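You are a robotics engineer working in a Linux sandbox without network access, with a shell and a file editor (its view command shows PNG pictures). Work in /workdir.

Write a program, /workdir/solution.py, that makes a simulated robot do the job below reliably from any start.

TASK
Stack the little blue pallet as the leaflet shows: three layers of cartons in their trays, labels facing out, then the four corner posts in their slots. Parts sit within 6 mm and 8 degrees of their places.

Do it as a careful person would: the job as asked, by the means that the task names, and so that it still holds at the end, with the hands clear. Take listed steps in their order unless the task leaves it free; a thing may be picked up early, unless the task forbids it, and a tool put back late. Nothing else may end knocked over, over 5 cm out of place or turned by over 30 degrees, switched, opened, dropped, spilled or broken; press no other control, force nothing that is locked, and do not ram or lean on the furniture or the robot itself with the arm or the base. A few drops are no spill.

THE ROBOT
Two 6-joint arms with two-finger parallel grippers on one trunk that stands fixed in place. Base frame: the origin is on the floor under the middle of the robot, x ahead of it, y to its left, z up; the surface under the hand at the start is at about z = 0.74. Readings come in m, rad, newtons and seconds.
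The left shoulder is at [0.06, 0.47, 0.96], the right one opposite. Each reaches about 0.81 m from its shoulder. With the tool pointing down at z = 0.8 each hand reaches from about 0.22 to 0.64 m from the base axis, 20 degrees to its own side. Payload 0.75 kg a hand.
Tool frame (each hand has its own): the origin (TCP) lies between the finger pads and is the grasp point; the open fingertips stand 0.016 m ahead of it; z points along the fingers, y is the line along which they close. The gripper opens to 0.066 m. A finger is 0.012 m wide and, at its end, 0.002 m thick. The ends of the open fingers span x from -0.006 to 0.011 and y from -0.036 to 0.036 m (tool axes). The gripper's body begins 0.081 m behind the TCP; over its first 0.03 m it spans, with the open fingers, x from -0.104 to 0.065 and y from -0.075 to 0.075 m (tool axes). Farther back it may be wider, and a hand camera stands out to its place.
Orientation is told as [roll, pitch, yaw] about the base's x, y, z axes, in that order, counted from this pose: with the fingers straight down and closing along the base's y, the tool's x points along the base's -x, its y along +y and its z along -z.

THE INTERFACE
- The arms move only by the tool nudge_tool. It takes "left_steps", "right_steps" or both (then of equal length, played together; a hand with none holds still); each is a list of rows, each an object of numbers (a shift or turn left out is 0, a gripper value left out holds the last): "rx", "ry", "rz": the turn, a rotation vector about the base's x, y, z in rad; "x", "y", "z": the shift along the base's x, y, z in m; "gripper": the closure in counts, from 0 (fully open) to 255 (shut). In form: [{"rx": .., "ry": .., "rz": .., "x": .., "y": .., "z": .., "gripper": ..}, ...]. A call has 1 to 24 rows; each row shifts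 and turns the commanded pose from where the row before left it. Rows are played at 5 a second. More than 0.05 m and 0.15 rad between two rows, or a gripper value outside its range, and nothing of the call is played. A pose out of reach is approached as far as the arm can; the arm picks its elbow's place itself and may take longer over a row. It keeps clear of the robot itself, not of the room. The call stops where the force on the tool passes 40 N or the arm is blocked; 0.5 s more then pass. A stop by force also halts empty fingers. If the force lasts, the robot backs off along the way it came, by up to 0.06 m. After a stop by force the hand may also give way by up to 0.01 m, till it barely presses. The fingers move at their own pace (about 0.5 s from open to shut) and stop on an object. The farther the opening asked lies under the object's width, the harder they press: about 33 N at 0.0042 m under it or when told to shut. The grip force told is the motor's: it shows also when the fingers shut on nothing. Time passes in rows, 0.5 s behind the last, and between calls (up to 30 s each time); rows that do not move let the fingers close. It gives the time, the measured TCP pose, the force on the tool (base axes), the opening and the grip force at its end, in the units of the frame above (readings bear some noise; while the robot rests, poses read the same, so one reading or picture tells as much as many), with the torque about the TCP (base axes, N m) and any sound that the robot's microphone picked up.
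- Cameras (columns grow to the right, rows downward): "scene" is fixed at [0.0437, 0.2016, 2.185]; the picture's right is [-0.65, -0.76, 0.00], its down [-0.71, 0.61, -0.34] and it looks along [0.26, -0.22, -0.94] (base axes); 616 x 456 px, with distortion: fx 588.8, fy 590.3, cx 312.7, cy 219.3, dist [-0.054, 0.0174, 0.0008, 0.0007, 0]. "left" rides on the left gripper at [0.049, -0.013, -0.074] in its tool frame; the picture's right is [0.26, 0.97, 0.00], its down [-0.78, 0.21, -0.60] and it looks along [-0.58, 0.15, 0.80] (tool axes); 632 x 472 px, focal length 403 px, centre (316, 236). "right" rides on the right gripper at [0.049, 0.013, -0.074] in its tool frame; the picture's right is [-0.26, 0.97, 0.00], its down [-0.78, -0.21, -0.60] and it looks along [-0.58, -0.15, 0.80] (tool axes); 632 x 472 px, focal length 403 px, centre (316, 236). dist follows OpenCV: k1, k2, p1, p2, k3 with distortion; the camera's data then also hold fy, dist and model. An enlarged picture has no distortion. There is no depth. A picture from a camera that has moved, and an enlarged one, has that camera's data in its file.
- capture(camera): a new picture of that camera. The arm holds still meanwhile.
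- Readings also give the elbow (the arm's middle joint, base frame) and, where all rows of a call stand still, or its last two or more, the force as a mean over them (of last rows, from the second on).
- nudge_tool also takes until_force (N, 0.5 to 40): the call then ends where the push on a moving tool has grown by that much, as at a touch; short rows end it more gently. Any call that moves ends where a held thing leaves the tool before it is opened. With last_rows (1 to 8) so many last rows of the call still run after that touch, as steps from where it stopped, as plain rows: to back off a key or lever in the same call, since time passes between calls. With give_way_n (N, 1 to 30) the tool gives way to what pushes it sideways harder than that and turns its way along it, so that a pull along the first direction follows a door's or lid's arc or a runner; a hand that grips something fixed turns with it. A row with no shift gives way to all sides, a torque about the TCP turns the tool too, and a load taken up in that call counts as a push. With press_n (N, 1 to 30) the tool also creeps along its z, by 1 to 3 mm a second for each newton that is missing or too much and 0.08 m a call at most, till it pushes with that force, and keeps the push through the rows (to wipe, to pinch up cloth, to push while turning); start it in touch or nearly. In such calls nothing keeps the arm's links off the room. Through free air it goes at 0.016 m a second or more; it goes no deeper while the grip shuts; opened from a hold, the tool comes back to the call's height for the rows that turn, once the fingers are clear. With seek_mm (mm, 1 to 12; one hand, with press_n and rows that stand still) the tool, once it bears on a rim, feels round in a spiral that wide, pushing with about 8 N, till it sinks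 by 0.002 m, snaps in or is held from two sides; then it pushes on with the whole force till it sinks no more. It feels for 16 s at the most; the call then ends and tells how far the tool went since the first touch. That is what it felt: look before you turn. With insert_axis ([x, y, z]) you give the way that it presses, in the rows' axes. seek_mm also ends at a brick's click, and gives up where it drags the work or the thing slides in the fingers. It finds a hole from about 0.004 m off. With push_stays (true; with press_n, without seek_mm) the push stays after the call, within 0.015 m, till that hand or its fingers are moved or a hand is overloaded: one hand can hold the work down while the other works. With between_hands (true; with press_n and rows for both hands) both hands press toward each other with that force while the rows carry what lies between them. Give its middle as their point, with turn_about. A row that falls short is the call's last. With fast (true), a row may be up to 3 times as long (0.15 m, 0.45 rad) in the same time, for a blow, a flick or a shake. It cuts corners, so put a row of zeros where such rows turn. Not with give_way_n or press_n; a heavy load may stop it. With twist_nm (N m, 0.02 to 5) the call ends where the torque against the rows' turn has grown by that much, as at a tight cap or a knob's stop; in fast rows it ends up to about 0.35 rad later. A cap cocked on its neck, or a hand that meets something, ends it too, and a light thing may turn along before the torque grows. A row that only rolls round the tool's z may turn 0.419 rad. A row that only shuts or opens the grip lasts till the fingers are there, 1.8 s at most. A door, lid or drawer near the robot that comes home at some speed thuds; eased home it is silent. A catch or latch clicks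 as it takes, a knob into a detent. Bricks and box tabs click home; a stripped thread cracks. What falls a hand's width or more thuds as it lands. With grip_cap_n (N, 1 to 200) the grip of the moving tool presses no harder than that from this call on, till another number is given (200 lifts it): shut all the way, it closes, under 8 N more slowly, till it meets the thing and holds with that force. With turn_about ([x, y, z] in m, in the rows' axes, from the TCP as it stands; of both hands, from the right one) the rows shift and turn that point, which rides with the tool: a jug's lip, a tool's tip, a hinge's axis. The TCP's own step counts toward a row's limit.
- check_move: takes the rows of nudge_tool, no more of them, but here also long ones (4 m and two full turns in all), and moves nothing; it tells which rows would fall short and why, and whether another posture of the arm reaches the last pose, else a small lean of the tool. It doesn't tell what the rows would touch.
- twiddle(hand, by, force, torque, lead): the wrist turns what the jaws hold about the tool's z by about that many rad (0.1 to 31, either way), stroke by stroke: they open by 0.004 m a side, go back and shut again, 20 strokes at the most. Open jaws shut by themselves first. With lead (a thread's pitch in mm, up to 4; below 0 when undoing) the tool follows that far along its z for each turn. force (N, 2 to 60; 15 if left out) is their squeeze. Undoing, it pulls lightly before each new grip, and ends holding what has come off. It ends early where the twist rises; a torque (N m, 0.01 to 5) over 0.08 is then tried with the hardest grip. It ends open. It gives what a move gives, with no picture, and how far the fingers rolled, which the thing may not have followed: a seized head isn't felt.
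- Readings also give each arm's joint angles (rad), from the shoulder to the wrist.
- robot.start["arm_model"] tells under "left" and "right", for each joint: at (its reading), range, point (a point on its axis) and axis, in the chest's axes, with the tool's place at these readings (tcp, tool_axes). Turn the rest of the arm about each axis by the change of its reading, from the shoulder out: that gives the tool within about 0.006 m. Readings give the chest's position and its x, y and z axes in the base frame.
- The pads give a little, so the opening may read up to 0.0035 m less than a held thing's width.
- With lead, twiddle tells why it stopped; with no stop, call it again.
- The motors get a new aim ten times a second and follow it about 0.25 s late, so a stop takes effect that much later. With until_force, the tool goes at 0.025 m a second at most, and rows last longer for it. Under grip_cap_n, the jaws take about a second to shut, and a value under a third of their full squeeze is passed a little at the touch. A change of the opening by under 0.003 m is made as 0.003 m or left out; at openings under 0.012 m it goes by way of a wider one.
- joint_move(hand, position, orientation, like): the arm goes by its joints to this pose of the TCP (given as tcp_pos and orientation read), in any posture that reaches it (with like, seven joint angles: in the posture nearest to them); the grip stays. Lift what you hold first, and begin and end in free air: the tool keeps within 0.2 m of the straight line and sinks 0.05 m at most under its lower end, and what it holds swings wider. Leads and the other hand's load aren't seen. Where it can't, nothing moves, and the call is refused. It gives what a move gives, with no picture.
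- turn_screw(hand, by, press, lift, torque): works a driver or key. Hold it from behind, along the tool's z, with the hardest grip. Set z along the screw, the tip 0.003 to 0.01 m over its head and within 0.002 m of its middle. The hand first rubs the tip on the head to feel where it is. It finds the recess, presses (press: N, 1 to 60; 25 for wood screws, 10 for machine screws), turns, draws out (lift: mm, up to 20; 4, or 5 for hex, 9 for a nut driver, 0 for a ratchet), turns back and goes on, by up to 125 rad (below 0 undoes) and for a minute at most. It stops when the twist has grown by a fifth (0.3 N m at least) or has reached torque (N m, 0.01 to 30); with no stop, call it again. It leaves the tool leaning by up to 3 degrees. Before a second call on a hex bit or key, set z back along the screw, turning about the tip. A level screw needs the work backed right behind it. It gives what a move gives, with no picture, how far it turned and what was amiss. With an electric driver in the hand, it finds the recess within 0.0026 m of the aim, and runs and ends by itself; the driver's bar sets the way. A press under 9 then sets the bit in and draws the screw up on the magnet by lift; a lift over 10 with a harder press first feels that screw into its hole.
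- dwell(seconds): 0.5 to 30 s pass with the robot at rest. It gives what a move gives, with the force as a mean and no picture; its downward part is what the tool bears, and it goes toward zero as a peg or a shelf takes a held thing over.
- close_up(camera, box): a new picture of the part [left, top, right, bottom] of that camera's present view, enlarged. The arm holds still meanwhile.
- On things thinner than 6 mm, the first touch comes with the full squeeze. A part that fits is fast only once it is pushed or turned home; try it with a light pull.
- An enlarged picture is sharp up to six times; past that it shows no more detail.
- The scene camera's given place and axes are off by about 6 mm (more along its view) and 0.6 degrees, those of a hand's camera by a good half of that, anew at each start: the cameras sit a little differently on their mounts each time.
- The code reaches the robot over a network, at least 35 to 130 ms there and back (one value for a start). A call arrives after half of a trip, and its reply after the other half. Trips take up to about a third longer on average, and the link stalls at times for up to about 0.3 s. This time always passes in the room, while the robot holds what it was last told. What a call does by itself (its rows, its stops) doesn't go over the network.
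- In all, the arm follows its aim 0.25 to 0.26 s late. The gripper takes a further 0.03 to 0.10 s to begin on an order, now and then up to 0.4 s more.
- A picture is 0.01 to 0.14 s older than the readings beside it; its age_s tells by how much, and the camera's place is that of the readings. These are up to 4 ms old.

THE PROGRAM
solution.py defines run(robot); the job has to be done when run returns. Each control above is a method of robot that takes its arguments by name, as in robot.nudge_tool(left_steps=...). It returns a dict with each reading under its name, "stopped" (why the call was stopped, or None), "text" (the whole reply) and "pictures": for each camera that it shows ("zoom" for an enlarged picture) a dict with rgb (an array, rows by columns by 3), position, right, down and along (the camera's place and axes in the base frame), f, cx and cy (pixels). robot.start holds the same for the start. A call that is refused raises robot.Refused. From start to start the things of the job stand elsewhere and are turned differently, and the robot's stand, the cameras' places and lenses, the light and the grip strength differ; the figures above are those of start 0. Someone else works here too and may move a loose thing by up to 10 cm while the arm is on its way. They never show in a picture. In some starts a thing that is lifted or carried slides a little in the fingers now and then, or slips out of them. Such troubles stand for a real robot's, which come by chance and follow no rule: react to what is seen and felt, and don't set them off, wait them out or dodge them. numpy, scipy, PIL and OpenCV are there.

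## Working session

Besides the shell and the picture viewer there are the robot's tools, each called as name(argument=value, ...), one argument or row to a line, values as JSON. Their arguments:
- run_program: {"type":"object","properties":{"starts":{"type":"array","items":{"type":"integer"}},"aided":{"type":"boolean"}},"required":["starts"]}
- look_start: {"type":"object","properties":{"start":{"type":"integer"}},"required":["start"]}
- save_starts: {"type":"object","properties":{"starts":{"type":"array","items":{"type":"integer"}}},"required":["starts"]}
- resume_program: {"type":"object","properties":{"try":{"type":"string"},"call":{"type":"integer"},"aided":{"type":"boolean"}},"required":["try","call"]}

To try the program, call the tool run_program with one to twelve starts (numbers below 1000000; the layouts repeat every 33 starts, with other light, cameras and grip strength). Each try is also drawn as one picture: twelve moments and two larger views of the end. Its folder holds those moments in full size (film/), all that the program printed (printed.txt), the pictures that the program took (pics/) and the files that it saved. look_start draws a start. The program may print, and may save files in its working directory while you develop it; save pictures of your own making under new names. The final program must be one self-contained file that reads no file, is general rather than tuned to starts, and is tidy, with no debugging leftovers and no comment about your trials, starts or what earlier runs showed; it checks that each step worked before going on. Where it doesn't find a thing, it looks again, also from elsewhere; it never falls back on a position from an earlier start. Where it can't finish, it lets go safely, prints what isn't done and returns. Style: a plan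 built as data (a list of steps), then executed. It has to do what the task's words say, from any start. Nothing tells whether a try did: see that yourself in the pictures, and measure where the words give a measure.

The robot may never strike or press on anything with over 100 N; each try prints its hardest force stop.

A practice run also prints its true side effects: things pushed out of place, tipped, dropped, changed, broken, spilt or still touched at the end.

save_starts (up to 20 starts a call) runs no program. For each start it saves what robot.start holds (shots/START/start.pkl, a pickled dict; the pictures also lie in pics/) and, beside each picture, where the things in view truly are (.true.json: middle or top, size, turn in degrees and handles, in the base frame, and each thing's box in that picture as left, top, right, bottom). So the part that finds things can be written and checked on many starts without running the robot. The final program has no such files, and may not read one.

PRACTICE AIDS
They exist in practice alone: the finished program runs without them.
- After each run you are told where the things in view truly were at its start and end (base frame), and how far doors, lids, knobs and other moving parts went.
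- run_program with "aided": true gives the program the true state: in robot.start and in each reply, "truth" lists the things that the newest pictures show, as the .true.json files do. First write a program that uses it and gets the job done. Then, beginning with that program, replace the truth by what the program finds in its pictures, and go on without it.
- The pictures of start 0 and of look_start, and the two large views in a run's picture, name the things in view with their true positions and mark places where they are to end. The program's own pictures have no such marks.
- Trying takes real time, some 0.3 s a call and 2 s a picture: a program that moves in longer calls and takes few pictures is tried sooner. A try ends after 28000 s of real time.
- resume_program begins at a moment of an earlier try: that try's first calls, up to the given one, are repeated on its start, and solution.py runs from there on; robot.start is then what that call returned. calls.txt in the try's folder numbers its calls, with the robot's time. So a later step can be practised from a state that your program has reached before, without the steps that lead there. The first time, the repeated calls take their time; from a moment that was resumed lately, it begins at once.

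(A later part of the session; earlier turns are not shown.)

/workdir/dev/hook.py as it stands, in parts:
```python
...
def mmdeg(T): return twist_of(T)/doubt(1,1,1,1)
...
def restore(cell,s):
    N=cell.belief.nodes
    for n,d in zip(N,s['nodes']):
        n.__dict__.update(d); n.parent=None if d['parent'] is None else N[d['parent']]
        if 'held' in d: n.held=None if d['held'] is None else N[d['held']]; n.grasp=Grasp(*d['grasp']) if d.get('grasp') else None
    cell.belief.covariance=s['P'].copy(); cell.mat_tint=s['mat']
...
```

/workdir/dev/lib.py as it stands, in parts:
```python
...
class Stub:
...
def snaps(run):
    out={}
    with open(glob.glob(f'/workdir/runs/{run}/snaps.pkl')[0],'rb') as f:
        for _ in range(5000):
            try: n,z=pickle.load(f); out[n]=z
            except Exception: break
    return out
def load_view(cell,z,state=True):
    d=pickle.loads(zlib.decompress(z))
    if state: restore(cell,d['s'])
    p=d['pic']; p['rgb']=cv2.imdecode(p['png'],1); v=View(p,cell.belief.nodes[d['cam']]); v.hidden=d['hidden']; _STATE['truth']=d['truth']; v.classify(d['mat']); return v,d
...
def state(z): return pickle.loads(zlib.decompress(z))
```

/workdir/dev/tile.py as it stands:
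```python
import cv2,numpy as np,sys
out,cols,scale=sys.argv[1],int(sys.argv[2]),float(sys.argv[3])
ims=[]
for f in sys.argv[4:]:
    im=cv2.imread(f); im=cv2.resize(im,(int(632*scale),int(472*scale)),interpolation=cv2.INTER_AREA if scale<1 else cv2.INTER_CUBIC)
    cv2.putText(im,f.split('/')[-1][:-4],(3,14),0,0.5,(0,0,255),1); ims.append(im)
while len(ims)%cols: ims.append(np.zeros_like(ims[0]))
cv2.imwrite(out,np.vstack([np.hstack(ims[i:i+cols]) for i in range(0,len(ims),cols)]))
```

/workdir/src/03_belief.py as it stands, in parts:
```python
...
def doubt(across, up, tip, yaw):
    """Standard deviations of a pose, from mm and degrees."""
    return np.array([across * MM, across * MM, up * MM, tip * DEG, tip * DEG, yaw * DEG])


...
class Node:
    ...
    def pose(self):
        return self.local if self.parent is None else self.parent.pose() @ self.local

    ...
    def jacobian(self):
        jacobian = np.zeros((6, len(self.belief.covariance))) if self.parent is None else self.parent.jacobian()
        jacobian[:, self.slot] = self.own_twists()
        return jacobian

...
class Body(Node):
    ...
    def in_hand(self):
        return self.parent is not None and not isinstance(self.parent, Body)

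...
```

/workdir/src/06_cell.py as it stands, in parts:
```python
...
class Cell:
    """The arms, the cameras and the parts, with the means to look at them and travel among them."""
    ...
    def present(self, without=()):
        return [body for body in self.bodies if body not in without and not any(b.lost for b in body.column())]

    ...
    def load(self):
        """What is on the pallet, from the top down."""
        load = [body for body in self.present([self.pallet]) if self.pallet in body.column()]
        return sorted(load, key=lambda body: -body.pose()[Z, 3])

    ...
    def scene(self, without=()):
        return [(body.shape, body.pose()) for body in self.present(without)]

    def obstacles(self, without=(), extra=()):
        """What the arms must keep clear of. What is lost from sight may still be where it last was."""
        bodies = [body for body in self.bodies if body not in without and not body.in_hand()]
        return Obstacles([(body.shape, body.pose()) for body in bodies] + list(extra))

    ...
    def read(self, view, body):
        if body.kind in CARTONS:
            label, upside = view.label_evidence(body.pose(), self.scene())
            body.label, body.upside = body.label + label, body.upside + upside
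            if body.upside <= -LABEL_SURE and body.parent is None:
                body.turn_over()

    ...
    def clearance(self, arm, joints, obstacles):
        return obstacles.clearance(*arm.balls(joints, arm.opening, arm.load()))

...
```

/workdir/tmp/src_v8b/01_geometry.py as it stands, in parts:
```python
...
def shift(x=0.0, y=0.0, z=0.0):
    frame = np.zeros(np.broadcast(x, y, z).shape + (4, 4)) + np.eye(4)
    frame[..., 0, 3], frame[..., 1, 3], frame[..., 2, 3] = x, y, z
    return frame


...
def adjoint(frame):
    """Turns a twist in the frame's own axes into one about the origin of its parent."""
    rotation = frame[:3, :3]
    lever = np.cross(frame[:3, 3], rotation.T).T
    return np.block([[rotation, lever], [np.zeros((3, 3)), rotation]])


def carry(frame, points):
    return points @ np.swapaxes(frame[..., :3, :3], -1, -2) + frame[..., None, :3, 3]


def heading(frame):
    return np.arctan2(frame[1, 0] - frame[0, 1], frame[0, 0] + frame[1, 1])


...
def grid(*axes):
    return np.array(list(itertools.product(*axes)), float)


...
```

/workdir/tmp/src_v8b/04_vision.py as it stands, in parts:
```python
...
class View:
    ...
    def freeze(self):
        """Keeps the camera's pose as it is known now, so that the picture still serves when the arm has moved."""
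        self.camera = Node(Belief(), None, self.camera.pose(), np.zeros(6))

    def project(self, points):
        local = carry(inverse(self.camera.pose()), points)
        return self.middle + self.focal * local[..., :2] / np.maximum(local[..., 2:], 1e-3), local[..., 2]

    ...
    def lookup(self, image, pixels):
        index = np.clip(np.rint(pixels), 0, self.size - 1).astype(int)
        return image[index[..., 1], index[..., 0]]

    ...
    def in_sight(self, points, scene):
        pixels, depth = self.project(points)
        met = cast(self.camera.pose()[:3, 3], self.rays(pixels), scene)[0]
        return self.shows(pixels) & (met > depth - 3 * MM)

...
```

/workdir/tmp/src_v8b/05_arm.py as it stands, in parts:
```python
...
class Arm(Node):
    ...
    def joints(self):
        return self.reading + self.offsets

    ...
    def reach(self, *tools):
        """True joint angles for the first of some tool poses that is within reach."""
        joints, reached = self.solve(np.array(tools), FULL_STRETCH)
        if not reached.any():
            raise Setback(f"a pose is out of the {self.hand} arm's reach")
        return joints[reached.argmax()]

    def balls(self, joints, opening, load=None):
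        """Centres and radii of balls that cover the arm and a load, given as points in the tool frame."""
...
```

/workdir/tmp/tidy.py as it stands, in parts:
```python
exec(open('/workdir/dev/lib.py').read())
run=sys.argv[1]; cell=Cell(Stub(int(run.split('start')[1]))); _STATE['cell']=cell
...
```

```bash
cd /workdir; grep -E "yellow|brown|VIEW" runs/030_start2600/log.txt | sed -n 1,50p | cut -c1-120; tail -28 runs/030_start2600/log.txt | grep -E "brown" | cut -c1-130; awk '$1>=783 && $1<=890' runs/030_start2704/log.txt | grep -v -E "brown1[0-35-7]|post|rack|leaflet" | sed -n '/PICK right brown14/,$p' | cut -c1-130 | head -70
```

```text
   9.9 c5 VIEW 1 cam scene
   9.9 c5     yellow6   ok sh 0.83 su 0.78 L 629 chi  0.0 [-6.45 -0.26  0.01  0.02 -0.01 -2.11]
   9.9 c5     yellow7   ok sh 1.00 su 1.00 L 586 chi  0.1 [10.1   0.49 -0.35 -0.01  0.06  3.43]
   9.9 c5     brown10   ok sh 1.00 su 1.00 L 545 chi  0.1 [ 3.4   2.51 -1.5   0.04 -0.03  3.03]
   9.9 c5     brown11   ok sh 1.00 su 1.00 L 629 chi  0.1 [11.39  2.53 -0.42  0.05 -0.01  5.06]
   9.9 c5     brown12   ok sh 1.00 su 1.00 L 420 chi  0.1 [-0.68  2.27 -0.5  -0.04  0.01  3.89]
   9.9 c5     brown13   ok sh 0.84 su 0.70 L 586 chi  0.1 [-3.39  4.5   0.56 -0.02 -0.01 -3.45]
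   9.9 c5     brown14   ok sh 0.79 su 0.74 L 462 chi  0.1 [-11.29   2.33   0.38  -0.04  -0.01   1.08]
   9.9 c5     brown15   ok sh 0.67 su 0.25 L 481 chi  0.0 [ 0.09  1.31 -0.08  0.   -0.    3.49]
   9.9 c5     brown16   NO sh 0.52 su 0.24 L 558 chi  0.2 [-0.15 -1.49  0.11 -0.    0.    7.99]
   9.9 c6 VIEW 2 cam scene
   9.9 c6     brown12   ok sh 1.00 su 1.00 L 400 chi  1.2 [ 2.12 -1.17 -1.97 -0.09  0.03 -0.29]
   9.9 c6     brown10   ok sh 0.97 su 0.84 L 360 chi  0.3 [-0.38  0.23  0.46 -0.02  0.   -0.11]
   9.9 c6     brown11   ok sh 0.92 su 0.81 L 705 chi  1.0 [ 1.38  0.48 -0.8   0.04  0.03 -0.06]
   9.9 c6     yellow7   ok sh 0.97 su 0.93 L 752 chi  2.0 [ 1.92  0.48 -0.49 -0.01  0.03  0.12]
   9.9 c6     yellow6   ok sh 0.96 su 0.88 L 728 chi  0.8 [-0.7  -0.62 -0.34 -0.01 -0.03  0.72]
   9.9 c6     brown13   ok sh 0.94 su 0.86 L 620 chi  0.2 [-0.48 -0.94 -0.75 -0.02 -0.06  0.06]
   9.9 c6     brown14   ok sh 0.97 su 0.85 L 498 chi  0.4 [-0.8  -0.15 -0.02 -0.02 -0.04  0.16]
   9.9 c7 VIEW 3 cam scene
   9.9 c7     brown15   ok sh 1.00 su 1.00 L 178 chi  0.1 [-4.97  0.17 -0.07 -0.01 -0.    0.08]
   9.9 c7     brown10   ok sh 0.98 su 0.93 L 413 chi  0.3 [-0.2   0.12  0.27 -0.03  0.03 -0.08]
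   9.9 c7     brown11   ok sh 0.92 su 0.77 L 748 chi  0.2 [ 0.08  0.1  -0.13 -0.01  0.07 -0.03]
   9.9 c7     yellow7   ok sh 0.97 su 0.92 L 720 chi  0.2 [ 0.01  0.11 -0.03 -0.03  0.04  0.01]
   9.9 c7     yellow6   ok sh 0.94 su 0.79 L 752 chi  0.4 [ 0.09 -0.12 -0.11 -0.01 -0.04  0.14]
   9.9 c7     brown13   ok sh 0.98 su 0.91 L 696 chi  0.2 [-0.1  -0.36 -0.31 -0.03 -0.01 -0.12]
   9.9 c7     brown14   ok sh 0.97 su 0.91 L 589 chi  0.4 [ 0.25  0.05 -0.07 -0.02 -0.01 -0.09]
   9.9 c8 VIEW 4 cam scene
   9.9 c8     brown12   ok sh 1.00 su 1.00 L 434 chi  0.2 [ 0.09 -0.14 -0.01 -0.    0.    0.03]
   9.9 c8     brown15   ok sh 0.96 su 0.84 L 478 chi 11.9 [48.98 -0.01  0.25 -0.01  0.01  0.22]
   9.9 c8     brown10   ok sh 0.97 su 0.86 L 547 chi  1.0 [ 0.46  0.05 -0.05  0.01  0.05 -0.  ]
   9.9 c8     brown11   ok sh 0.95 su 0.86 L 704 chi  0.1 [0.1  0.04 0.02 0.02 0.   0.04]
   9.9 c8     yellow7   ok sh 0.97 su 0.92 L 660 chi  0.3 [ 0.13  0.02  0.04 -0.02  0.04 -0.03]
  30.6 c11 VIEW 5 cam scene
  30.6 c11     brown12   ok sh 1.00 su 1.00 L 629 chi  0.0 [-0.02 -0.04 -0.03 -0.   -0.    0.04]
  30.6 c11     brown11   ok sh 0.96 su 0.90 L 629 chi  0.1 [-0.01 -0.05 -0.04  0.03 -0.    0.  ]
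  30.6 c11     yellow6   ok sh 0.83 su 0.78 L 629 chi  0.0 [ 0.05 -0.   -0.01  0.   -0.01 -0.01]
  30.6 c11     brown13   ok sh 0.84 su 0.71 L 586 chi  0.0 [ 0.02  0.03  0.06 -0.01  0.01  0.  ]
  30.6 c11     brown14   ok sh 0.79 su 0.75 L 462 chi  0.0 [ 0.04  0.02  0.03 -0.01  0.01  0.02]
  30.6 c11     brown16   ok sh 0.97 su 0.89 L 704 chi  0.2 [-1.41 -0.47  0.07  0.03  0.01  7.26]
  30.6 c11     brown17   ok sh 0.90 su 0.76 L 704 chi  0.1 [-3.1  -0.34 -0.15  0.    0.02  7.16]
  30.6 c12 VIEW 6 cam scene
  30.6 c12     brown17   ok sh 0.94 su 0.75 L 606 chi  0.2 [-0.09  0.04  0.07  0.07 -0.04  0.01]
  30.6 c12     brown12   ok sh 1.00 su 1.00 L 682 chi  0.2 [ 0.15 -0.06  0.01 -0.01  0.02 -0.06]
  30.6 c12     brown11   ok sh 0.94 su 0.87 L 728 chi  0.1 [ 0.09  0.03  0.03  0.02 -0.   -0.01]
  30.6 c12     yellow7   ok sh 1.00 su 1.00 L 196 chi  0.0 [-0.04 -0.01  0.09 -0.01 -0.01 -0.01]
  30.6 c12     yellow6   ok sh 0.96 su 0.88 L 752 chi  0.3 [-0.09 -0.02  0.07  0.   -0.02  0.04]
  30.6 c12     brown13   ok sh 0.91 su 0.76 L 725 chi  0.3 [-0.07 -0.15  0.03 -0.03 -0.02  0.02]
  30.6 c12     brown14   ok sh 0.97 su 0.85 L 498 chi  0.2 [-0.08 -0.05  0.04 -0.01 -0.04 -0.02]
  30.6 c13 VIEW 7 cam scene
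  30.6 c13     brown11   ok sh 0.92 su 0.77 L 748 chi  0.1 [-0.09  0.03 -0.02 -0.01  0.04 -0.01]
1363.1 c695     brown17   ok sh 1.00 su 1.00 L 752 chi  0.4 [-0.06  0.12 -0.13  0.   -0.02  0.  ]
1363.1 c695     brown16   ok sh 0.95 su 0.73 L 752 chi  1.1 [-0.06 -0.03 -0.26  0.03 -0.06 -0.04]
1368.5 c696 brown10    [ 392.43 -157.96  792.98] 164.0 err [-0.57  0.04 -0.02] yaw 0.0 label 8.4 ok
1368.5 c696 brown11    [462.36 -85.59 792.8 ] 163.7 err [ 1.36  2.41 -0.2 ] yaw 0.7 label -19.6 ok
1368.5 c696 brown12    [413.64 219.33 760.03] -84.4 err [-1.36  2.33  0.03] yaw 0.6 label -5.4 ok
1368.5 c696 brown13    [ 463.91 -152.78  792.59] 74.0 err [ 1.91  2.22 -0.41] yaw -0.0 label -45.2 ok
1368.5 c696 brown14    [ 678.7  -424.78  759.42] 45.5 err [ 2.7   3.22 -0.58] yaw 0.5 label 28.2 ok
1368.5 c696 brown15    [391.45 -86.31 792.99] -105.6 err [-0.55  2.69 -0.01] yaw 0.4 label -7.5 ok
1368.5 c696 brown16    [363.21 411.27 760.23] 75.1 err [-2.79  2.27  0.23] yaw 0.1 label 1.6 ok
1368.5 c696 brown17    [319.53 289.39 760.24] 90.0 err [-2.47  2.39  0.24] yaw -0.0 label 0.0 ?
 818.9 c492 PICK right brown14 [0.36 0.05] tilt 12 
 837.8 c498 VIEW 138 cam right
 837.8 c498     brown14   ok sh 1.00 su 1.00 L 287 chi  1.2 [ 0.25  0.54  0.21 -0.01 -0.01 -0.11]
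 847.0 c504   gap 42.0
 856.2 c507 VIEW 139 cam right
 856.2 c507     brown14   ok sh 0.99 su 0.86 L 261 chi  0.7 [ 0.59  0.07 -0.41  0.31 -0.23 -0.24]
 856.2 c507     tray5     NO sh 0.00 su 0.01 L  62 chi  0.0 [ 0.  0.  0.  0. -0. -0.]
 856.2 c507     tray5     NO sh 0.00 su 0.01 L  62 chi  0.0 [0. 0. 0. 0. 0. 0.]
 858.5 c509 VIEW 140 cam right
 858.5 c509     brown14   ok sh 0.98 su 0.86 L 261 chi  0.1 [ 0.13  0.04 -0.15  0.1  -0.07 -0.  ]
 858.5 c509     tray5     NO sh 0.00 su 0.01 L  50 chi  0.0 [ 0.  0.  0. -0. -0. -0.]
 858.5 c509     tray5     NO sh 0.00 su 0.01 L  50 chi  0.0 [ 0.  0.  0. -0. -0. -0.]
 861.0 c511 VIEW 141 cam right
 861.0 c511     brown14   ok sh 1.00 su 1.00 L 261 chi  0.0 [ 0.08  0.05 -0.06  0.08 -0.04  0.  ]
 861.0 c511     tray5     NO sh 0.00 su 0.01 L  63 chi  0.0 [ 0.  0.  0.  0. -0. -0.]
 861.0 c511     tray5     NO sh 0.00 su 0.01 L  63 chi  0.0 [ 0.  0.  0. -0.  0. -0.]
 861.0 c511 SETBACK the stack does not show where it should be
 861.0 c511 SETDOWN [ 0.43 -0.28]
 864.6 c513 VIEW 142 cam right
 864.6 c513     brown14   ok sh 1.00 su 1.00 L 261 chi  0.0 [ 0.07  0.01 -0.04  0.04 -0.01  0.03]
 868.4 c515     sink 0.6 [1.37 1.24]
 871.4 c518 VIEW 143 cam right
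 871.4 c518     brown14   ok sh 1.00 su 1.00 L 293 chi  0.3 [-0.64  0.21  0.27  0.02 -0.01  0.14]
 871.4 c518   released brown14 [ 0.81  1.33  0.07 -0.   -0.01  0.2 ]
 875.2 c520 VIEW 144 cam right
 875.2 c520     pallet0   ok sh 0.82 su 0.67 L 533 chi  0.5 [-0.2  -0.12 -0.11  0.02  0.04 -0.12]
 875.2 c520     tray5     NO sh 0.23 su 0.02 L 1024 chi  4.9 [ 0.64 -0.19  0.11  0.04  0.18  0.02]
 875.2 c520     tray5     NO sh 0.15 su 0.01 L 1014 chi  0.2 [0.26 0.53 0.02 0.01 0.11 1.22]
 875.2 c520     yellow8   ok sh 0.77 su 0.35 L  84 chi  0.9 [-0.55 -0.17  0.06 -0.01 -0.03 -0.05]
 875.2 c520     tray3     ok sh 0.88 su 0.80 L 621 chi 12.2 [-1.75 -0.16 -0.18  0.01 -0.04 -0.32]
 875.2 c520     tray4     ok sh 0.84 su 0.39 L 753 chi  1.0 [-0.21 -0.14 -0.06 -0.02  0.01 -0.06]
 875.2 c520     tray5     NO sh 0.21 su 0.02 L 1024 chi  4.1 [ 0.56 -0.15  0.08  0.04  0.18  0.01]
 875.2 c520     tray3     ok sh 0.88 su 0.80 L 621 chi 11.5 [-1.66 -0.13 -0.17  0.01 -0.04 -0.31]
 875.2 c520     brown14   ok sh 1.00 su 1.00 L 120 chi  1.5 [ 0.48 -0.21 -0.03  0.03 -0.04  0.05]
 881.3 c522 VIEW 145 cam right
 881.3 c522     pallet0   ok sh 0.94 su 0.78 L 270 chi  1.6 [ 0.34  0.03 -0.24  0.06  0.08 -0.07]
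 881.3 c522     tray5     NO sh 0.21 su 0.06 L 784 chi  2.5 [ 0.52 -0.03 -0.06 -0.04  0.07  0.1 ]
 881.3 c522     tray5     NO sh 0.29 su 0.05 L 858 chi  0.8 [ 1.45  3.07  0.04 -0.09  0.05 -0.78]
 881.3 c522     tray3     NO sh 0.51 su 0.17 L 299 chi  1.8 [-0.41  0.12  0.03  0.02 -0.03 -0.02]
 881.3 c522     tray4     ok sh 1.00 su 1.00 L 400 chi  1.6 [-0.38 -0.    0.03  0.01  0.   -0.03]
 881.3 c522     tray5     NO sh 0.07 su 0.05 L 765 chi  0.2 [ 0.11 -0.05 -0.02 -0.01  0.    0.05]
 881.3 c522     tray3     NO sh 0.51 su 0.20 L 299 chi  1.3 [-0.33  0.09  0.02  0.02 -0.03 -0.04]
 885.2 c524 VIEW 146 cam right
 885.2 c524     pallet0   ok sh 0.83 su 0.58 L 574 chi  0.2 [-0.14  0.09 -0.   -0.02 -0.02 -0.01]
 885.2 c524     tray5     NO sh 0.49 su 0.02 L 497 chi  0.5 [ 0.03  0.12 -0.   -0.02  0.03 -0.11]
 885.2 c524     yellow7   ok sh 0.82 su 0.84 L  44 chi  0.1 [ 0.01 -0.21  0.   -0.01 -0.   -0.07]
 885.2 c524     tray3     ok sh 0.74 su 0.70 L 588 chi  1.2 [-0.03 -0.16  0.11  0.05  0.01  0.17]
 885.2 c524     tray4     ok sh 0.99 su 0.96 L 642 chi  2.9 [-0.43  0.02 -0.1   0.    0.04 -0.06]
 885.2 c524     tray5     NO sh 0.49 su 0.02 L 479 chi  0.5 [ 0.22  0.   -0.03 -0.02  0.04 -0.01]
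 889.1 c526 VIEW 147 cam right
 889.1 c526     tray5     NO sh 0.00 su 0.01 L 748 chi  0.0 [0. 0. 0. 0. 0. 0.]
 889.1 c526     tray5     NO sh 0.21 su 0.06 L 798 chi  8.1 [ 5.46 10.34 -0.16  0.05 -0.01 -0.16]
 889.1 c526     tray5     NO sh 0.00 su 0.01 L 748 chi  0.0 [0. 0. 0. 0. 0. 0.]
 889.1 c526 LOSE tray5
 889.1 c526   stack tray3[-1.3  0.1  0.2] yellow7[-23.5  45.3  -0. ] yellow8[42.4 23.9  0.1] yellow6[-44.1 -22.5   0.3] yellow9[ 2
 889.1 c526 STEP tray 3
 889.1 c527 VIEW 148 cam scene
 889.1 c527     pallet0   ok sh 1.00 su 1.00 L 199 chi  0.1 [-0.06 -0.05  0.    0.01 -0.02 -0.02]
 889.1 c527     tray4     ok sh 0.74 su 0.76 L 119 chi  0.1 [ 0.04  0.03 -0.   -0.    0.01  0.02]
 889.1 c527     brown14   ok sh 1.00 su 1.00 L 243 chi  0.1 [ 0.04  0.08  0.02 -0.02  0.    0.03]
 889.1 c527 SEARCH ['tray5']
```

View /workdir/runs/030_start2600/v001.jpg

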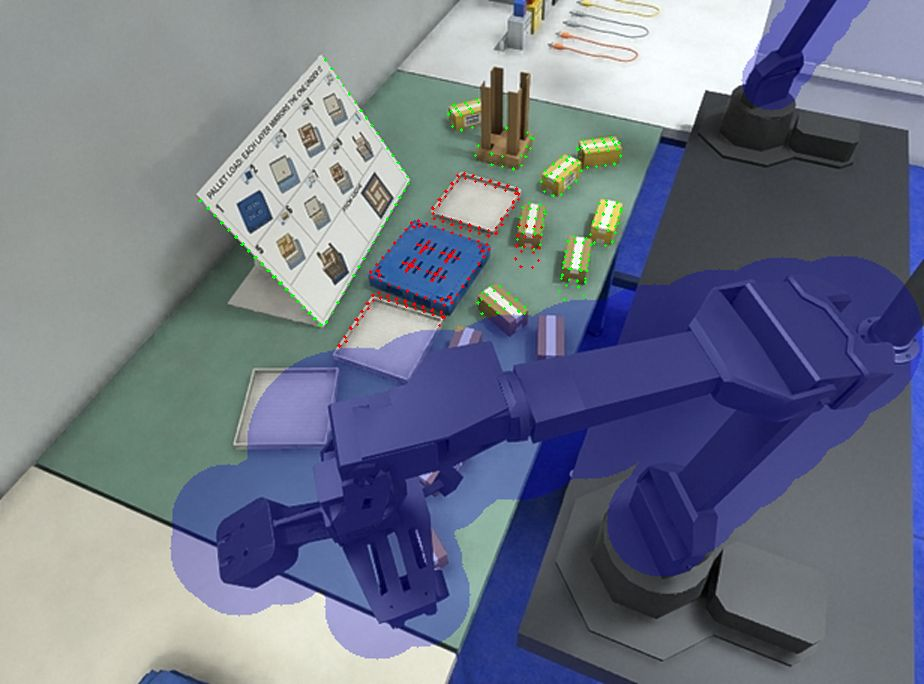

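```bash
cd /workdir; cat > tmp/hue.py <<'E'
exec(open('/workdir/dev/lib.py').read())
def hue(view,pose,scene,mode):
    if mode==0: pts=grid(np.linspace(-36,36,9),(-17,-13,13,17),(40,))*MM
    else: pts=np.vstack([grid(np.linspace(-36,36,9),(-17,-13,13,17),(40,)),grid((-36,-32,-28,28,32,36),(-21.6,21.6),(10,20,30)),grid((-42,42),(-16,-12,12,16),(10,20,30))])*MM
    pts=carry(pose,pts); s=view.in_sight(pts,scene)
    if s.sum()<12: return None
    px=view.project(pts[s])[0]; t=view.lookup(view.tints,px); rgb=view.lookup(view.rgb,px)
    return np.r_[np.median(t,0),np.median(rgb,0)]
out={}
runs=sorted(glob.glob('/workdir/runs/030_*')+glob.glob('/workdir/runs/029_*')+glob.glob('/workdir/runs/026_*')+glob.glob('/workdir/runs/025_*')+glob.glob('/workdir/runs/024_*'))
for r in runs[int(sys.argv[1])::2]:
    run=r.split('/')[-1]
    try: S=snaps(run)
    except Exception: continue
    cell=Cell(Stub(int(run.split('start')[1]))); _STATE['cell']=cell; rows=[]
    for n in list(range(1,26)):
        if n+1 not in S: break
        v,d=load_view(cell,S[n]); v.freeze() if 0 else 0
        s2=state(S[n+1])['s']
        # poses after this view's update
        arms=[(a.reading.copy(),a.opening) for a in cell.arms.values()]; restore(cell,s2)
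        for a,(rd,op) in zip(cell.arms.values(),arms): a.reading=rd
        sc=cell.scene()
        for b in cell.present():
            if b.kind in CARTONS and not b.in_hand():
                h=hue(v,b.pose(),sc,0)
                if h is not None: rows.append((n,d['cam'],cell.bodies.index(b),b.kind=='yellow',*h))
    out[run]=np.array(rows)
pickle.dump(out,open('/workdir/tmp/hue%s.pkl'%sys.argv[1],'wb'))
E
(timeout 500 python tmp/hue.py 0 & timeout 500 python tmp/hue.py 1; wait) 2>&1 | tail -5
cat > tmp/hue2.py <<'E'
import pickle,numpy as np
D={**pickle.load(open('tmp/hue0.pkl','rb')),**pickle.load(open('tmp/hue1.pkl','rb'))}
for run in sorted(D):
    R=D[run]; s=run[4:]+' '
    for cams in ([8],[3],[7]):
        r=R[np.isin(R[:,1],cams)]; lem=r[:,5]-r[:,4]/2
        for y in (0,1):
            v=lem[r[:,3]==y]
            s+='%.2f-%.2f '%tuple(np.percentile(v,[5,95])) if len(v) else '    -     '
        s+='| '
    print(s,np.median(R[(R[:,1]==8)&(R[:,3]==1)][:,7:],0))
E
python tmp/hue2.py
```

```text
start462 0.22-0.27 0.47-0.60 | 0.22-0.26 0.60-0.60 | -0.06-0.28 0.57-0.62 |  [199. 168.  77.]
start501 0.23-0.58 0.35-0.62 | 0.23-0.27     -     | 0.20-0.62 0.54-0.66 |  [175.75 152.75  75.75]
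start545 0.22-0.26 0.50-0.59 | 0.22-0.28 0.60-0.61 | 0.23-0.30 0.13-0.65 |  [205.  173.5  84. ]
start576 0.19-0.28 0.51-0.59 | 0.23-0.23     -     | 0.25-0.28 0.59-0.59 |  [209.   176.75  84.  ]
start596 0.22-0.27 0.51-0.57 | 0.25-0.28 0.49-0.54 | -0.05-0.28 0.57-0.64 |  [220.75 179.5   81.5 ]
start631 0.22-0.27 0.45-0.60 | 0.25-0.29 0.57-0.60 | -0.04-0.30 0.18-0.64 |  [209.  164.   78.5]
start678 0.20-0.27 0.44-0.62 | 0.23-0.26 0.40-0.56 | 0.02-0.28 -0.05-0.61 |  [217.75 182.25  83.5 ]
start714 0.19-0.26 0.53-0.61 | 0.24-0.29 0.51-0.57 | -0.03-0.28 0.16-0.66 |  [229.  200.5  95.5]
start751 0.21-0.27 0.49-0.60 | 0.23-0.27     -     | -0.05-0.29 0.56-0.59 |  [183. 151.  71.]
start770 0.22-0.27 0.46-0.61 | 0.24-0.30 0.53-0.58 | -0.00-0.29 0.04-0.67 |  [201. 168.  78.]
start820 0.23-0.29 0.53-0.63 | 0.27-0.27     -     | 0.01-0.29 0.48-0.65 |  [216.5 194.5  89. ]
start828 0.24-0.27 0.56-0.60 | 0.23-0.28 0.49-0.59 | -0.06-0.29 0.58-0.63 |  [233.25 194.5   86.5 ]
start1029 0.21-0.28 0.52-0.62 | 0.27-0.27 0.65-0.65 | -0.06-0.29 0.60-0.67 |  [184. 148.  65.]
start1071 0.22-0.27 0.48-0.58 | 0.26-0.26     -     | -0.06-0.25     -     |  [239.5 207.5 101. ]
start1091 0.19-0.26 0.45-0.59 | 0.25-0.29 0.49-0.57 | -0.04-0.29 0.61-0.64 |  [237.5 202.   92.5]
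start1126 0.22-0.27 0.51-0.61 | 0.24-0.31 0.53-0.59 | 0.05-0.31 0.15-0.65 |  [242.75 203.75  91.5 ]
start1180 0.23-0.28 0.53-0.62 | 0.24-0.28 0.62-0.62 | -0.05-0.29 0.54-0.65 |  [202.   162.25  72.5 ]
start1199 0.22-0.27 0.48-0.63 | 0.26-0.31 0.56-0.59 | -0.00-0.29 0.01-0.67 |  [215.75 180.    82.5 ]
start1249 0.22-0.27 0.51-0.60 | 0.27-0.27     -     | 0.06-0.31 0.50-0.64 |  [165.5  144.5   70.75]
start1284 0.21-0.27 0.45-0.60 | 0.22-0.26 0.53-0.53 | 0.02-0.30 0.10-0.66 |  [182.75 152.    75.75]
start1300 0.22-0.28 0.53-0.61 | 0.25-0.25     -     | -0.02-0.29 0.02-0.65 |  [254. 217.  92.]
start1340 0.21-0.27 0.50-0.61 | 0.23-0.27     -     | -0.06-0.28 0.55-0.61 |  [196.  166.   73.5]
start1384 0.23-0.27 0.51-0.61 | 0.26-0.30 0.54-0.57 | -0.02-0.30 0.06-0.61 |  [232.   192.75  91.  ]
start990 0.25-0.28 0.55-0.61 | 0.23-0.27 0.62-0.62 | -0.04-0.30 0.42-0.67 |  [213.  175.   77.5]
start1651 0.23-0.27 0.50-0.57 | 0.23-0.25     -     | -0.03-0.28 0.56-0.57 |  [196.   173.5   87.75]
start1688 0.24-0.28 0.55-0.61 | 0.23-0.24     -     | -0.05-0.25 0.11-0.64 |  [206.  169.5  77. ]
start1723 0.22-0.27 0.54-0.62 | 0.25-0.27     -     | 0.03-0.27 0.58-0.67 |  [178.   149.    66.25]
start1757 0.24-0.29 0.51-0.58 | 0.25-0.30     -     | -0.05-0.30 0.48-0.63 |  [239.75 191.    91.5 ]
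start1792 0.17-0.29 0.59-0.64 | 0.24-0.29 0.60-0.60 | 0.23-0.30 0.53-0.63 |  [214. 177.  75.]
start1827 0.23-0.27 0.52-0.61 | 0.23-0.26     -     | -0.05-0.26 0.55-0.61 |  [219.5 190.5  88. ]
start1862 0.22-0.27 0.53-0.61 | 0.23-0.28 0.54-0.54 | 0.03-0.30 0.20-0.63 |  [219.5  196.75  96.75]
start1897 0.21-0.26 0.54-0.61 | 0.25-0.26     -     | 0.01-0.30 0.57-0.64 |  [193.75 163.    74.25]
start1933 0.23-0.27 0.54-0.62 | 0.23-0.26     -     | -0.05-0.29 0.60-0.60 |  [198.  166.   74.5]
start1970 0.18-0.26 0.39-0.61 | 0.24-0.26     -     | 0.00-0.27 0.55-0.60 |  [204.  162.5  67. ]
start2006 0.23-0.28 0.50-0.60 | 0.23-0.28     -     | -0.04-0.32 0.48-0.59 |  [232. 200.  94.]
start2042 0.21-0.28 0.47-0.63 | 0.24-0.28     -     | -0.05-0.28 0.62-0.66 |  [191.5  155.75  69.  ]
start2200 0.19-0.26 0.45-0.60 | 0.24-0.26     -     | -0.03-0.28 0.50-0.62 |  [203.75 177.25  87.  ]
start2202 0.23-0.27 0.52-0.60 | 0.24-0.24     -     | -0.06-0.29 0.60-0.66 |  [212.5 179.   84. ]
start2205 0.22-0.27 0.49-0.60 | 0.24-0.24 0.57-0.57 | 0.05-0.31 0.08-0.61 |  [214. 180.  84.]
start2207 0.24-0.28 0.54-0.61 | 0.22-0.24     -     | 0.03-0.31 0.58-0.65 |  [233.25 196.25  92.  ]
start2210 0.21-0.26 0.49-0.58 | 0.25-0.27     -     | 0.01-0.27 0.56-0.63 |  [218.  186.5  92.5]
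start2211 0.22-0.27 0.50-0.62 | 0.25-0.26     -     | -0.06-0.31 0.51-0.65 |  [218. 190.  89.]
start2214 0.20-0.26 0.50-0.60 | 0.24-0.28 0.48-0.56 | -0.04-0.32 0.56-0.67 |  [236.   194.    87.75]
start2217 0.23-0.28 0.50-0.65 | 0.25-0.28 0.65-0.65 | -0.04-0.30 0.57-0.66 |  [235.5 203.   93.5]
start2220 0.23-0.28 0.51-0.60 | 0.24-0.28     -     | -0.07-0.28 0.58-0.62 |  [223.   179.5   81.25]
start2223 0.22-0.27 0.53-0.59 | 0.24-0.26     -     | -0.06-0.30 0.55-0.64 |  [226. 193.  93.]
start2226 0.23-0.28 0.50-0.57 | 0.25-0.25     -     | -0.05-0.28 0.52-0.58 |  [232. 193.  94.]
start2229 0.21-0.26 0.49-0.61 | 0.23-0.28 0.54-0.62 | 0.02-0.27 -0.05-0.62 |  [204.75 160.5   69.25]
start2310 0.23-0.27 0.53-0.60 | 0.23-0.27     -     | -0.04-0.29 0.54-0.62 |  [223. 192.  95.]
start2347 0.22-0.27 0.51-0.61 | 0.24-0.29 0.56-0.60 | -0.05-0.31 0.13-0.64 |  [194.5 167.5  81. ]
start2382 0.23-0.29 0.52-0.62 | 0.25-0.28 0.65-0.65 | -0.04-0.30 0.61-0.68 |  [221.25 181.25  79.5 ]
start2422 0.21-0.27 0.45-0.61 | 0.24-0.27     -     | 0.04-0.28 0.58-0.65 |  [233.5  199.   103.25]
start2457 0.21-0.26 0.51-0.59 | 0.25-0.25     -     | -0.06-0.31 0.63-0.63 |  [219.75 186.75  89.  ]
start2492 0.19-0.27 0.44-0.61 | 0.23-0.29 0.60-0.60 | -0.01-0.26 0.11-0.61 |  [200.   166.75  77.75]
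start2528 0.22-0.27 0.51-0.60 | 0.23-0.27     -     | 0.07-0.29 0.56-0.62 |  [221. 177.  79.]
start2564 0.20-0.26 0.52-0.61 | 0.25-0.28     -     | 0.00-0.27 0.20-0.65 |  [190.   157.25  71.  ]
start2600 0.24-0.57 0.44-0.63 | 0.23-0.26     -     | 0.21-0.62 0.47-0.62 |  [234.  207.   96.5]
start2635 0.21-0.28 0.49-0.59 | 0.27-0.28     -     | 0.06-0.32 0.53-0.64 |  [229.5  191.25  91.5 ]
start2670 0.22-0.28 0.52-0.62 | 0.26-0.29 0.53-0.62 | 0.01-0.28 0.10-0.61 |  [201.  160.5  73. ]
start2704 0.24-0.28 0.54-0.61 | 0.26-0.30 0.49-0.53 | -0.06-0.29 0.13-0.60 |  [223.   175.5   75.25]
```

```bash
cd /workdir; python dev/tile.py tmp/t.jpg 2 0.6 runs/030_start2704/v137.jpg runs/030_start2704/v138.jpg runs/030_start2704/v139.jpg runs/030_start2704/v144.jpg; awk '$1>=733 && $1<=850' runs/030_start2704/log.txt | grep -E "VIEW|tray5|PICK|SOUND" | cut -c1-120; sed -n 490,508p runs/030_start2704/calls.txt | cut -c1-200
```

```text
 733.5 c441 VIEW 126 cam left
 733.5 c441     tray5     ok sh 0.96 su 0.81 L 291 chi  0.3 [-0.91 -0.33 -0.17 -0.05  0.    0.11]
 733.5 c441   released tray5 [-0.57 -0.58 -0.05 -0.02  0.    0.31]
 733.5 c442 VIEW 127 cam scene
 733.5 c442     tray5     ok sh 1.00 su 1.00 L 673 chi  0.5 [ 0.21  0.38 -0.03  0.    0.01 -0.06]
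 733.5 c442 PICK right tray5 [0.38 0.09] tilt 12 
 745.7 c446 VIEW 128 cam right
 745.7 c446     tray5     ok sh 1.00 su 1.00 L 295 chi  0.3 [-0.01 -0.   -0.01  0.05  0.01  0.13]
 757.5 c454 VIEW 129 cam right
 757.5 c454     tray5     ok sh 0.62 su 0.34 L  45 chi  0.1 [ 0.18 -0.08  0.02  0.02  0.06  0.16]
 761.7 c457 VIEW 130 cam right
 761.7 c457     tray5     NO sh 0.35 su 0.26 L  45 chi  0.0 [ 0.02  0.05 -0.05  0.02  0.    0.02]
 780.3 c471 VIEW 131 cam right
 780.3 c471     tray5     ok sh 0.99 su 0.99 L 284 chi  0.9 [-1.48  0.46 -0.07 -0.03  0.03 -0.01]
 780.3 c471   released tray5 [-1.05  0.02 -0.11  0.02  0.05  0.03]
 783.1 c473 VIEW 132 cam right
 783.1 c473     tray5     ok sh 0.84 su 0.59 L 860 chi  0.9 [ 0.51  0.01 -0.11 -0.02 -0.01  0.12]
 783.1 c473   stack tray5[-0.7  0.1  0.1]
 783.1 c474 VIEW 133 cam scene
 783.1 c474     tray5     ok sh 0.72 su 0.59 L 507 chi  0.3 [ 0.14  0.04 -0.05 -0.04  0.02  0.01]
 783.1 c474 PICK left brown14 [0.66 0.2 ] tilt 22 ROUGH
 793.7 c477 VIEW 134 cam left
 809.6 c484 VIEW 135 cam left
 818.9 c491 VIEW 136 cam left
 818.9 c492 VIEW 137 cam scene
 818.9 c492     tray5     NO sh 0.18 su 0.17 L 789 chi  0.2 [-0.06 -0.09  0.04  0.05  0.    0.04]
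 818.9 c492 PICK right brown14 [0.36 0.05] tilt 12 
 837.8 c498 VIEW 138 cam right
490 818.9 s nudge_tool
491 818.9 s capture
492 819.1 s close_up
493 821.9 s nudge_tool
494 825.8 s nudge_tool
495 829.5 s nudge_tool
496 833.8 s nudge_tool
497 837.8 s nudge_tool
498 837.8 s capture
499 840.0 s nudge_tool
500 841.1 s nudge_tool
501 842.3 s nudge_tool
502 843.5 s nudge_tool
503 845.0 s nudge_tool
504 847.0 s nudge_tool
505 851.6 s nudge_tool
506 856.2 s nudge_tool
507 856.3 s capture
508 858.5 s nudge_tool
```

```bash
cd /workdir; python dev/tile.py tmp/t.jpg 2 0.7 runs/030_start2704/v133.jpg runs/030_start2704/v135.jpg runs/030_start2704/v136.jpg runs/030_start2704/v137.jpg; sed -n 472,492p runs/030_start2704/calls.txt | cut -c1-200; ls runs/030_start2704/film | head -20; grep -A3 SOUND runs/030_start2704/log.txt | cut -c1-400
```

```text
472 783.1 s nudge_tool
473 783.2 s capture
474 783.9 s close_up
475 789.1 s nudge_tool
476 793.7 s nudge_tool
477 793.8 s capture
478 795.9 s nudge_tool
479 797.1 s nudge_tool
480 798.6 s nudge_tool
481 800.7 s nudge_tool
482 805.2 s nudge_tool
483 809.6 s nudge_tool
484 809.6 s capture
485 811.8 s nudge_tool
486 812.6 s joint_move
487 814.2 s nudge_tool
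488 815.9 s nudge_tool
489 816.9 s nudge_tool
490 818.9 s nudge_tool
491 818.9 s capture
492 819.1 s close_up
00_0s.png
01_57s.png
02_91s.png
03_151s.png
04_241s.png
05_372s.png
06_515s.png
07_707s.png
08_881s.png
09_1088s.png
10_1272s.png
11_1488s.png
 903.6 c534 SOUND _grip_force: 0.0
right_joint angles: [-0.677, -0.265, 0.0, 1.81, -0.04, 1.618, -0.038]
right_elbow: [0.044, -0.457, 1.2651]
left joints allow a turn about the tool's z of: [2.967, -2.967]
```

View /workdir/tmp/t.jpg

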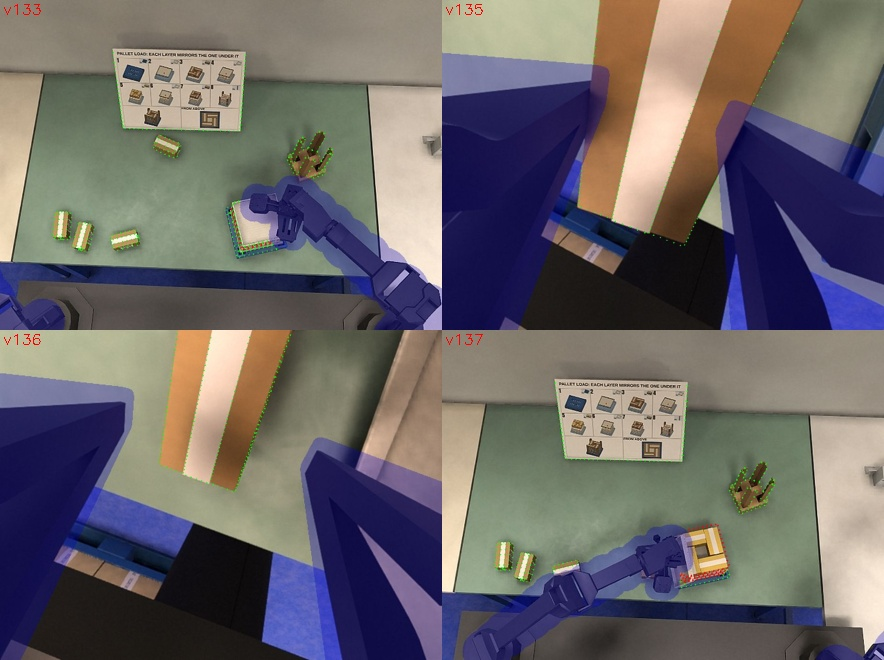

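```bash
cd /workdir; awk '$1>=783 && $1<=820' runs/030_start2704/log.txt | grep -E "VIEW|brown14|sink|gap|SET|pallet|tray" | cut -c1-130; cat > tmp/c1.py <<'E'
exec(open('/workdir/dev/lib.py').read())
run='030_start2704'; S=snaps(run); cell=Cell(Stub(2704)); _STATE['cell']=cell
for n in (134,135,136):
    v,d=load_view(cell,S[n]); arm=cell.arms['left']; b=cell.bodies[14]
    ob=cell.obstacles([b]); c,r=arm.balls(arm.joints(),arm.opening)
    each=ob.clearance(c[:,None],r[:,None],0.2); k=each.argmin()
    print(n,'clear',each.min(),c[k],r[k],carry(inverse(arm.pose()),c[k][None])*1000,'tool',arm.pose()[:3,3],arm.pose()[:3,2],arm.offsets/DEG)
    P=cell.belief.covariance; J=adjoint(inverse(arm.pose()))@(arm.jacobian()-cell.pallet.jacobian()); print('  sd',np.sqrt(np.diag(J@P@J.T))/doubt(1,1,1,1))
    if arm.held:
        print('in hand',mmdeg(b.local@arm.grasp.square),mmdeg(inverse(arm.grasp.tool)@arm.grasp.square))
        for h in (0.04,0.03,.02,.01,0):
            t=shift(z=-0.052+h)@arm.pose(); c,r=arm.balls(arm.reach(t),arm.opening); each=ob.clearance(c[:,None],r[:,None],0.2); k=each.argmin(); print('   ',h,each.min(),carry(inverse(t),c[k][None])*1000,r[k])
print(cell.pallet.pose()[:3,3],heading(cell.pallet.pose())/DEG)
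E
python tmp/c1.py
```

```text
 783.1 c473 VIEW 132 cam right
 783.1 c473     pallet0   ok sh 0.63 su 0.54 L 275 chi  0.4 [ 0.33  0.04  0.03  0.01  0.   -0.04]
 783.1 c473     tray5     ok sh 0.84 su 0.59 L 860 chi  0.9 [ 0.51  0.01 -0.11 -0.02 -0.01  0.12]
 783.1 c473     tray3     NO sh 0.46 su 0.30 L 432 chi  1.2 [-0.15  0.33 -0.02 -0.02 -0.02  0.02]
 783.1 c473     tray4     ok sh 0.80 su 0.49 L 418 chi  0.6 [ 0.15 -0.15 -0.02 -0.01 -0.02  0.04]
 783.1 c473     tray3     NO sh 0.46 su 0.30 L 435 chi  1.5 [-0.22  0.34 -0.02 -0.02 -0.02  0.  ]
 783.1 c473     brown14   ok sh 0.97 su 0.78 L 703 chi  0.0 [-0.02  0.   -0.03  0.    0.    0.01]
 783.1 c473   stack tray5[-0.7  0.1  0.1]
 783.1 c474 VIEW 133 cam scene
 783.1 c474     pallet0   ok sh 0.91 su 0.76 L 459 chi  0.3 [-0.15 -0.04  0.01  0.01 -0.03  0.  ]
 783.1 c474     tray5     ok sh 0.72 su 0.59 L 507 chi  0.3 [ 0.14  0.04 -0.05 -0.04  0.02  0.01]
 783.1 c474     tray3     NO sh 0.19 su 0.26 L 578 chi  0.4 [-0.32  0.06  0.   -0.01 -0.    0.02]
 783.1 c474     tray4     ok sh 0.88 su 0.74 L 620 chi  0.7 [ 0.01  0.21 -0.01 -0.04  0.    0.01]
 783.1 c474     brown14   ok sh 0.97 su 0.95 L 629 chi  0.1 [-0.02  0.04 -0.02 -0.01 -0.02 -0.01]
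 783.1 c474 PICK left brown14 [0.66 0.2 ] tilt 22 ROUGH
 793.7 c477 VIEW 134 cam left
 793.7 c477     brown14   ok sh 0.94 su 0.74 L 423 chi  1.1 [-0.38  0.24 -0.07  0.1  -0.    0.02]
 800.7 c481   gap 44.7
 800.7 c481 SETDOWN [0.36 0.05]
 809.6 c484 VIEW 135 cam left
 809.6 c484     brown14   ok sh 0.93 su 0.55 L 290 chi  6.0 [ 1.46 -3.23 -0.39 -7.75 -0.02  0.39]
 815.9 c488     sink 0.7 [-0.72 -0.42]
 818.9 c491 VIEW 136 cam left
 818.9 c491     brown14   ok sh 0.96 su 0.88 L 435 chi  1.4 [-1.45 -0.9   0.28  0.18 -0.03  0.27]
 818.9 c491   released brown14 [-1.82 -1.27  0.07  0.08 -0.01  0.39]
 818.9 c492 VIEW 137 cam scene
 818.9 c492     pallet0   ok sh 0.56 su 0.47 L 384 chi  0.0 [ 0.02 -0.04 -0.    0.01  0.    0.02]
 818.9 c492     tray5     NO sh 0.18 su 0.17 L 789 chi  0.2 [-0.06 -0.09  0.04  0.05  0.    0.04]
 818.9 c492     tray3     NO sh 0.37 su 0.17 L 465 chi  0.1 [ 0.    0.09 -0.01 -0.01 -0.   -0.06]
 818.9 c492     tray4     NO sh 0.52 su 0.18 L 485 chi  0.3 [ 0.    0.13 -0.01 -0.02 -0.   -0.01]
 818.9 c492 PICK right brown14 [0.36 0.05] tilt 12 
134 clear 0.057174872222594764 [0.61 0.22 0.8 ] 0.0 [[ 1.   34.65 15.5 ]] tool [0.64 0.21 0.82] [ 0.35 -0.14 -0.93] [-0.47 -0.66 -0.12  1.02 -0.25 -0.57]
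  sd [0.5  0.74 0.9  0.09 0.09 0.36]
135 clear 0.00507006543492157 [ 0.33 -0.06  0.89] 0.018000000000000002 [[-14.  64. -95.]] tool [0.35 0.04 0.83] [ 0.    0.37 -0.93] [-0.49 -0.64 -0.14  1.02 -0.26 -0.59]
  sd [0.45 0.41 0.64 0.1  0.1  0.36]
in hand [ -0.15  -3.09   3.28 -21.99  -0.04   0.08] [  0.    -3.96   1.13 -22.     0.     0.  ]
    0.04 -0.006928362869705487 [[-14.  64. -95.]] 0.018000000000000002
    0.03 -0.01690181380584292 [[-14.  64. -95.]] 0.018000000000000002
    0.02 -0.017746606368168737 [[-14.  64. -95.]] 0.018000000000000002
    0.01 -0.02036582305187179 [[ 14.  64. -95.]] 0.018000000000000002
    0 -0.02037274906664275 [[ 14.  64. -95.]] 0.018000000000000002
136 clear 0.003851256646097894 [ 0.38 -0.04  0.87] 0.0 [[ 27.85  58.85 -58.  ]] tool [0.35 0.03 0.83] [ 0.    0.24 -0.97] [-0.49 -0.64 -0.14  1.02 -0.26 -0.59]
  sd [0.48 0.41 0.68 0.1  0.1  0.36]
[ 0.39 -0.12  0.74] 104.80159681999261
```

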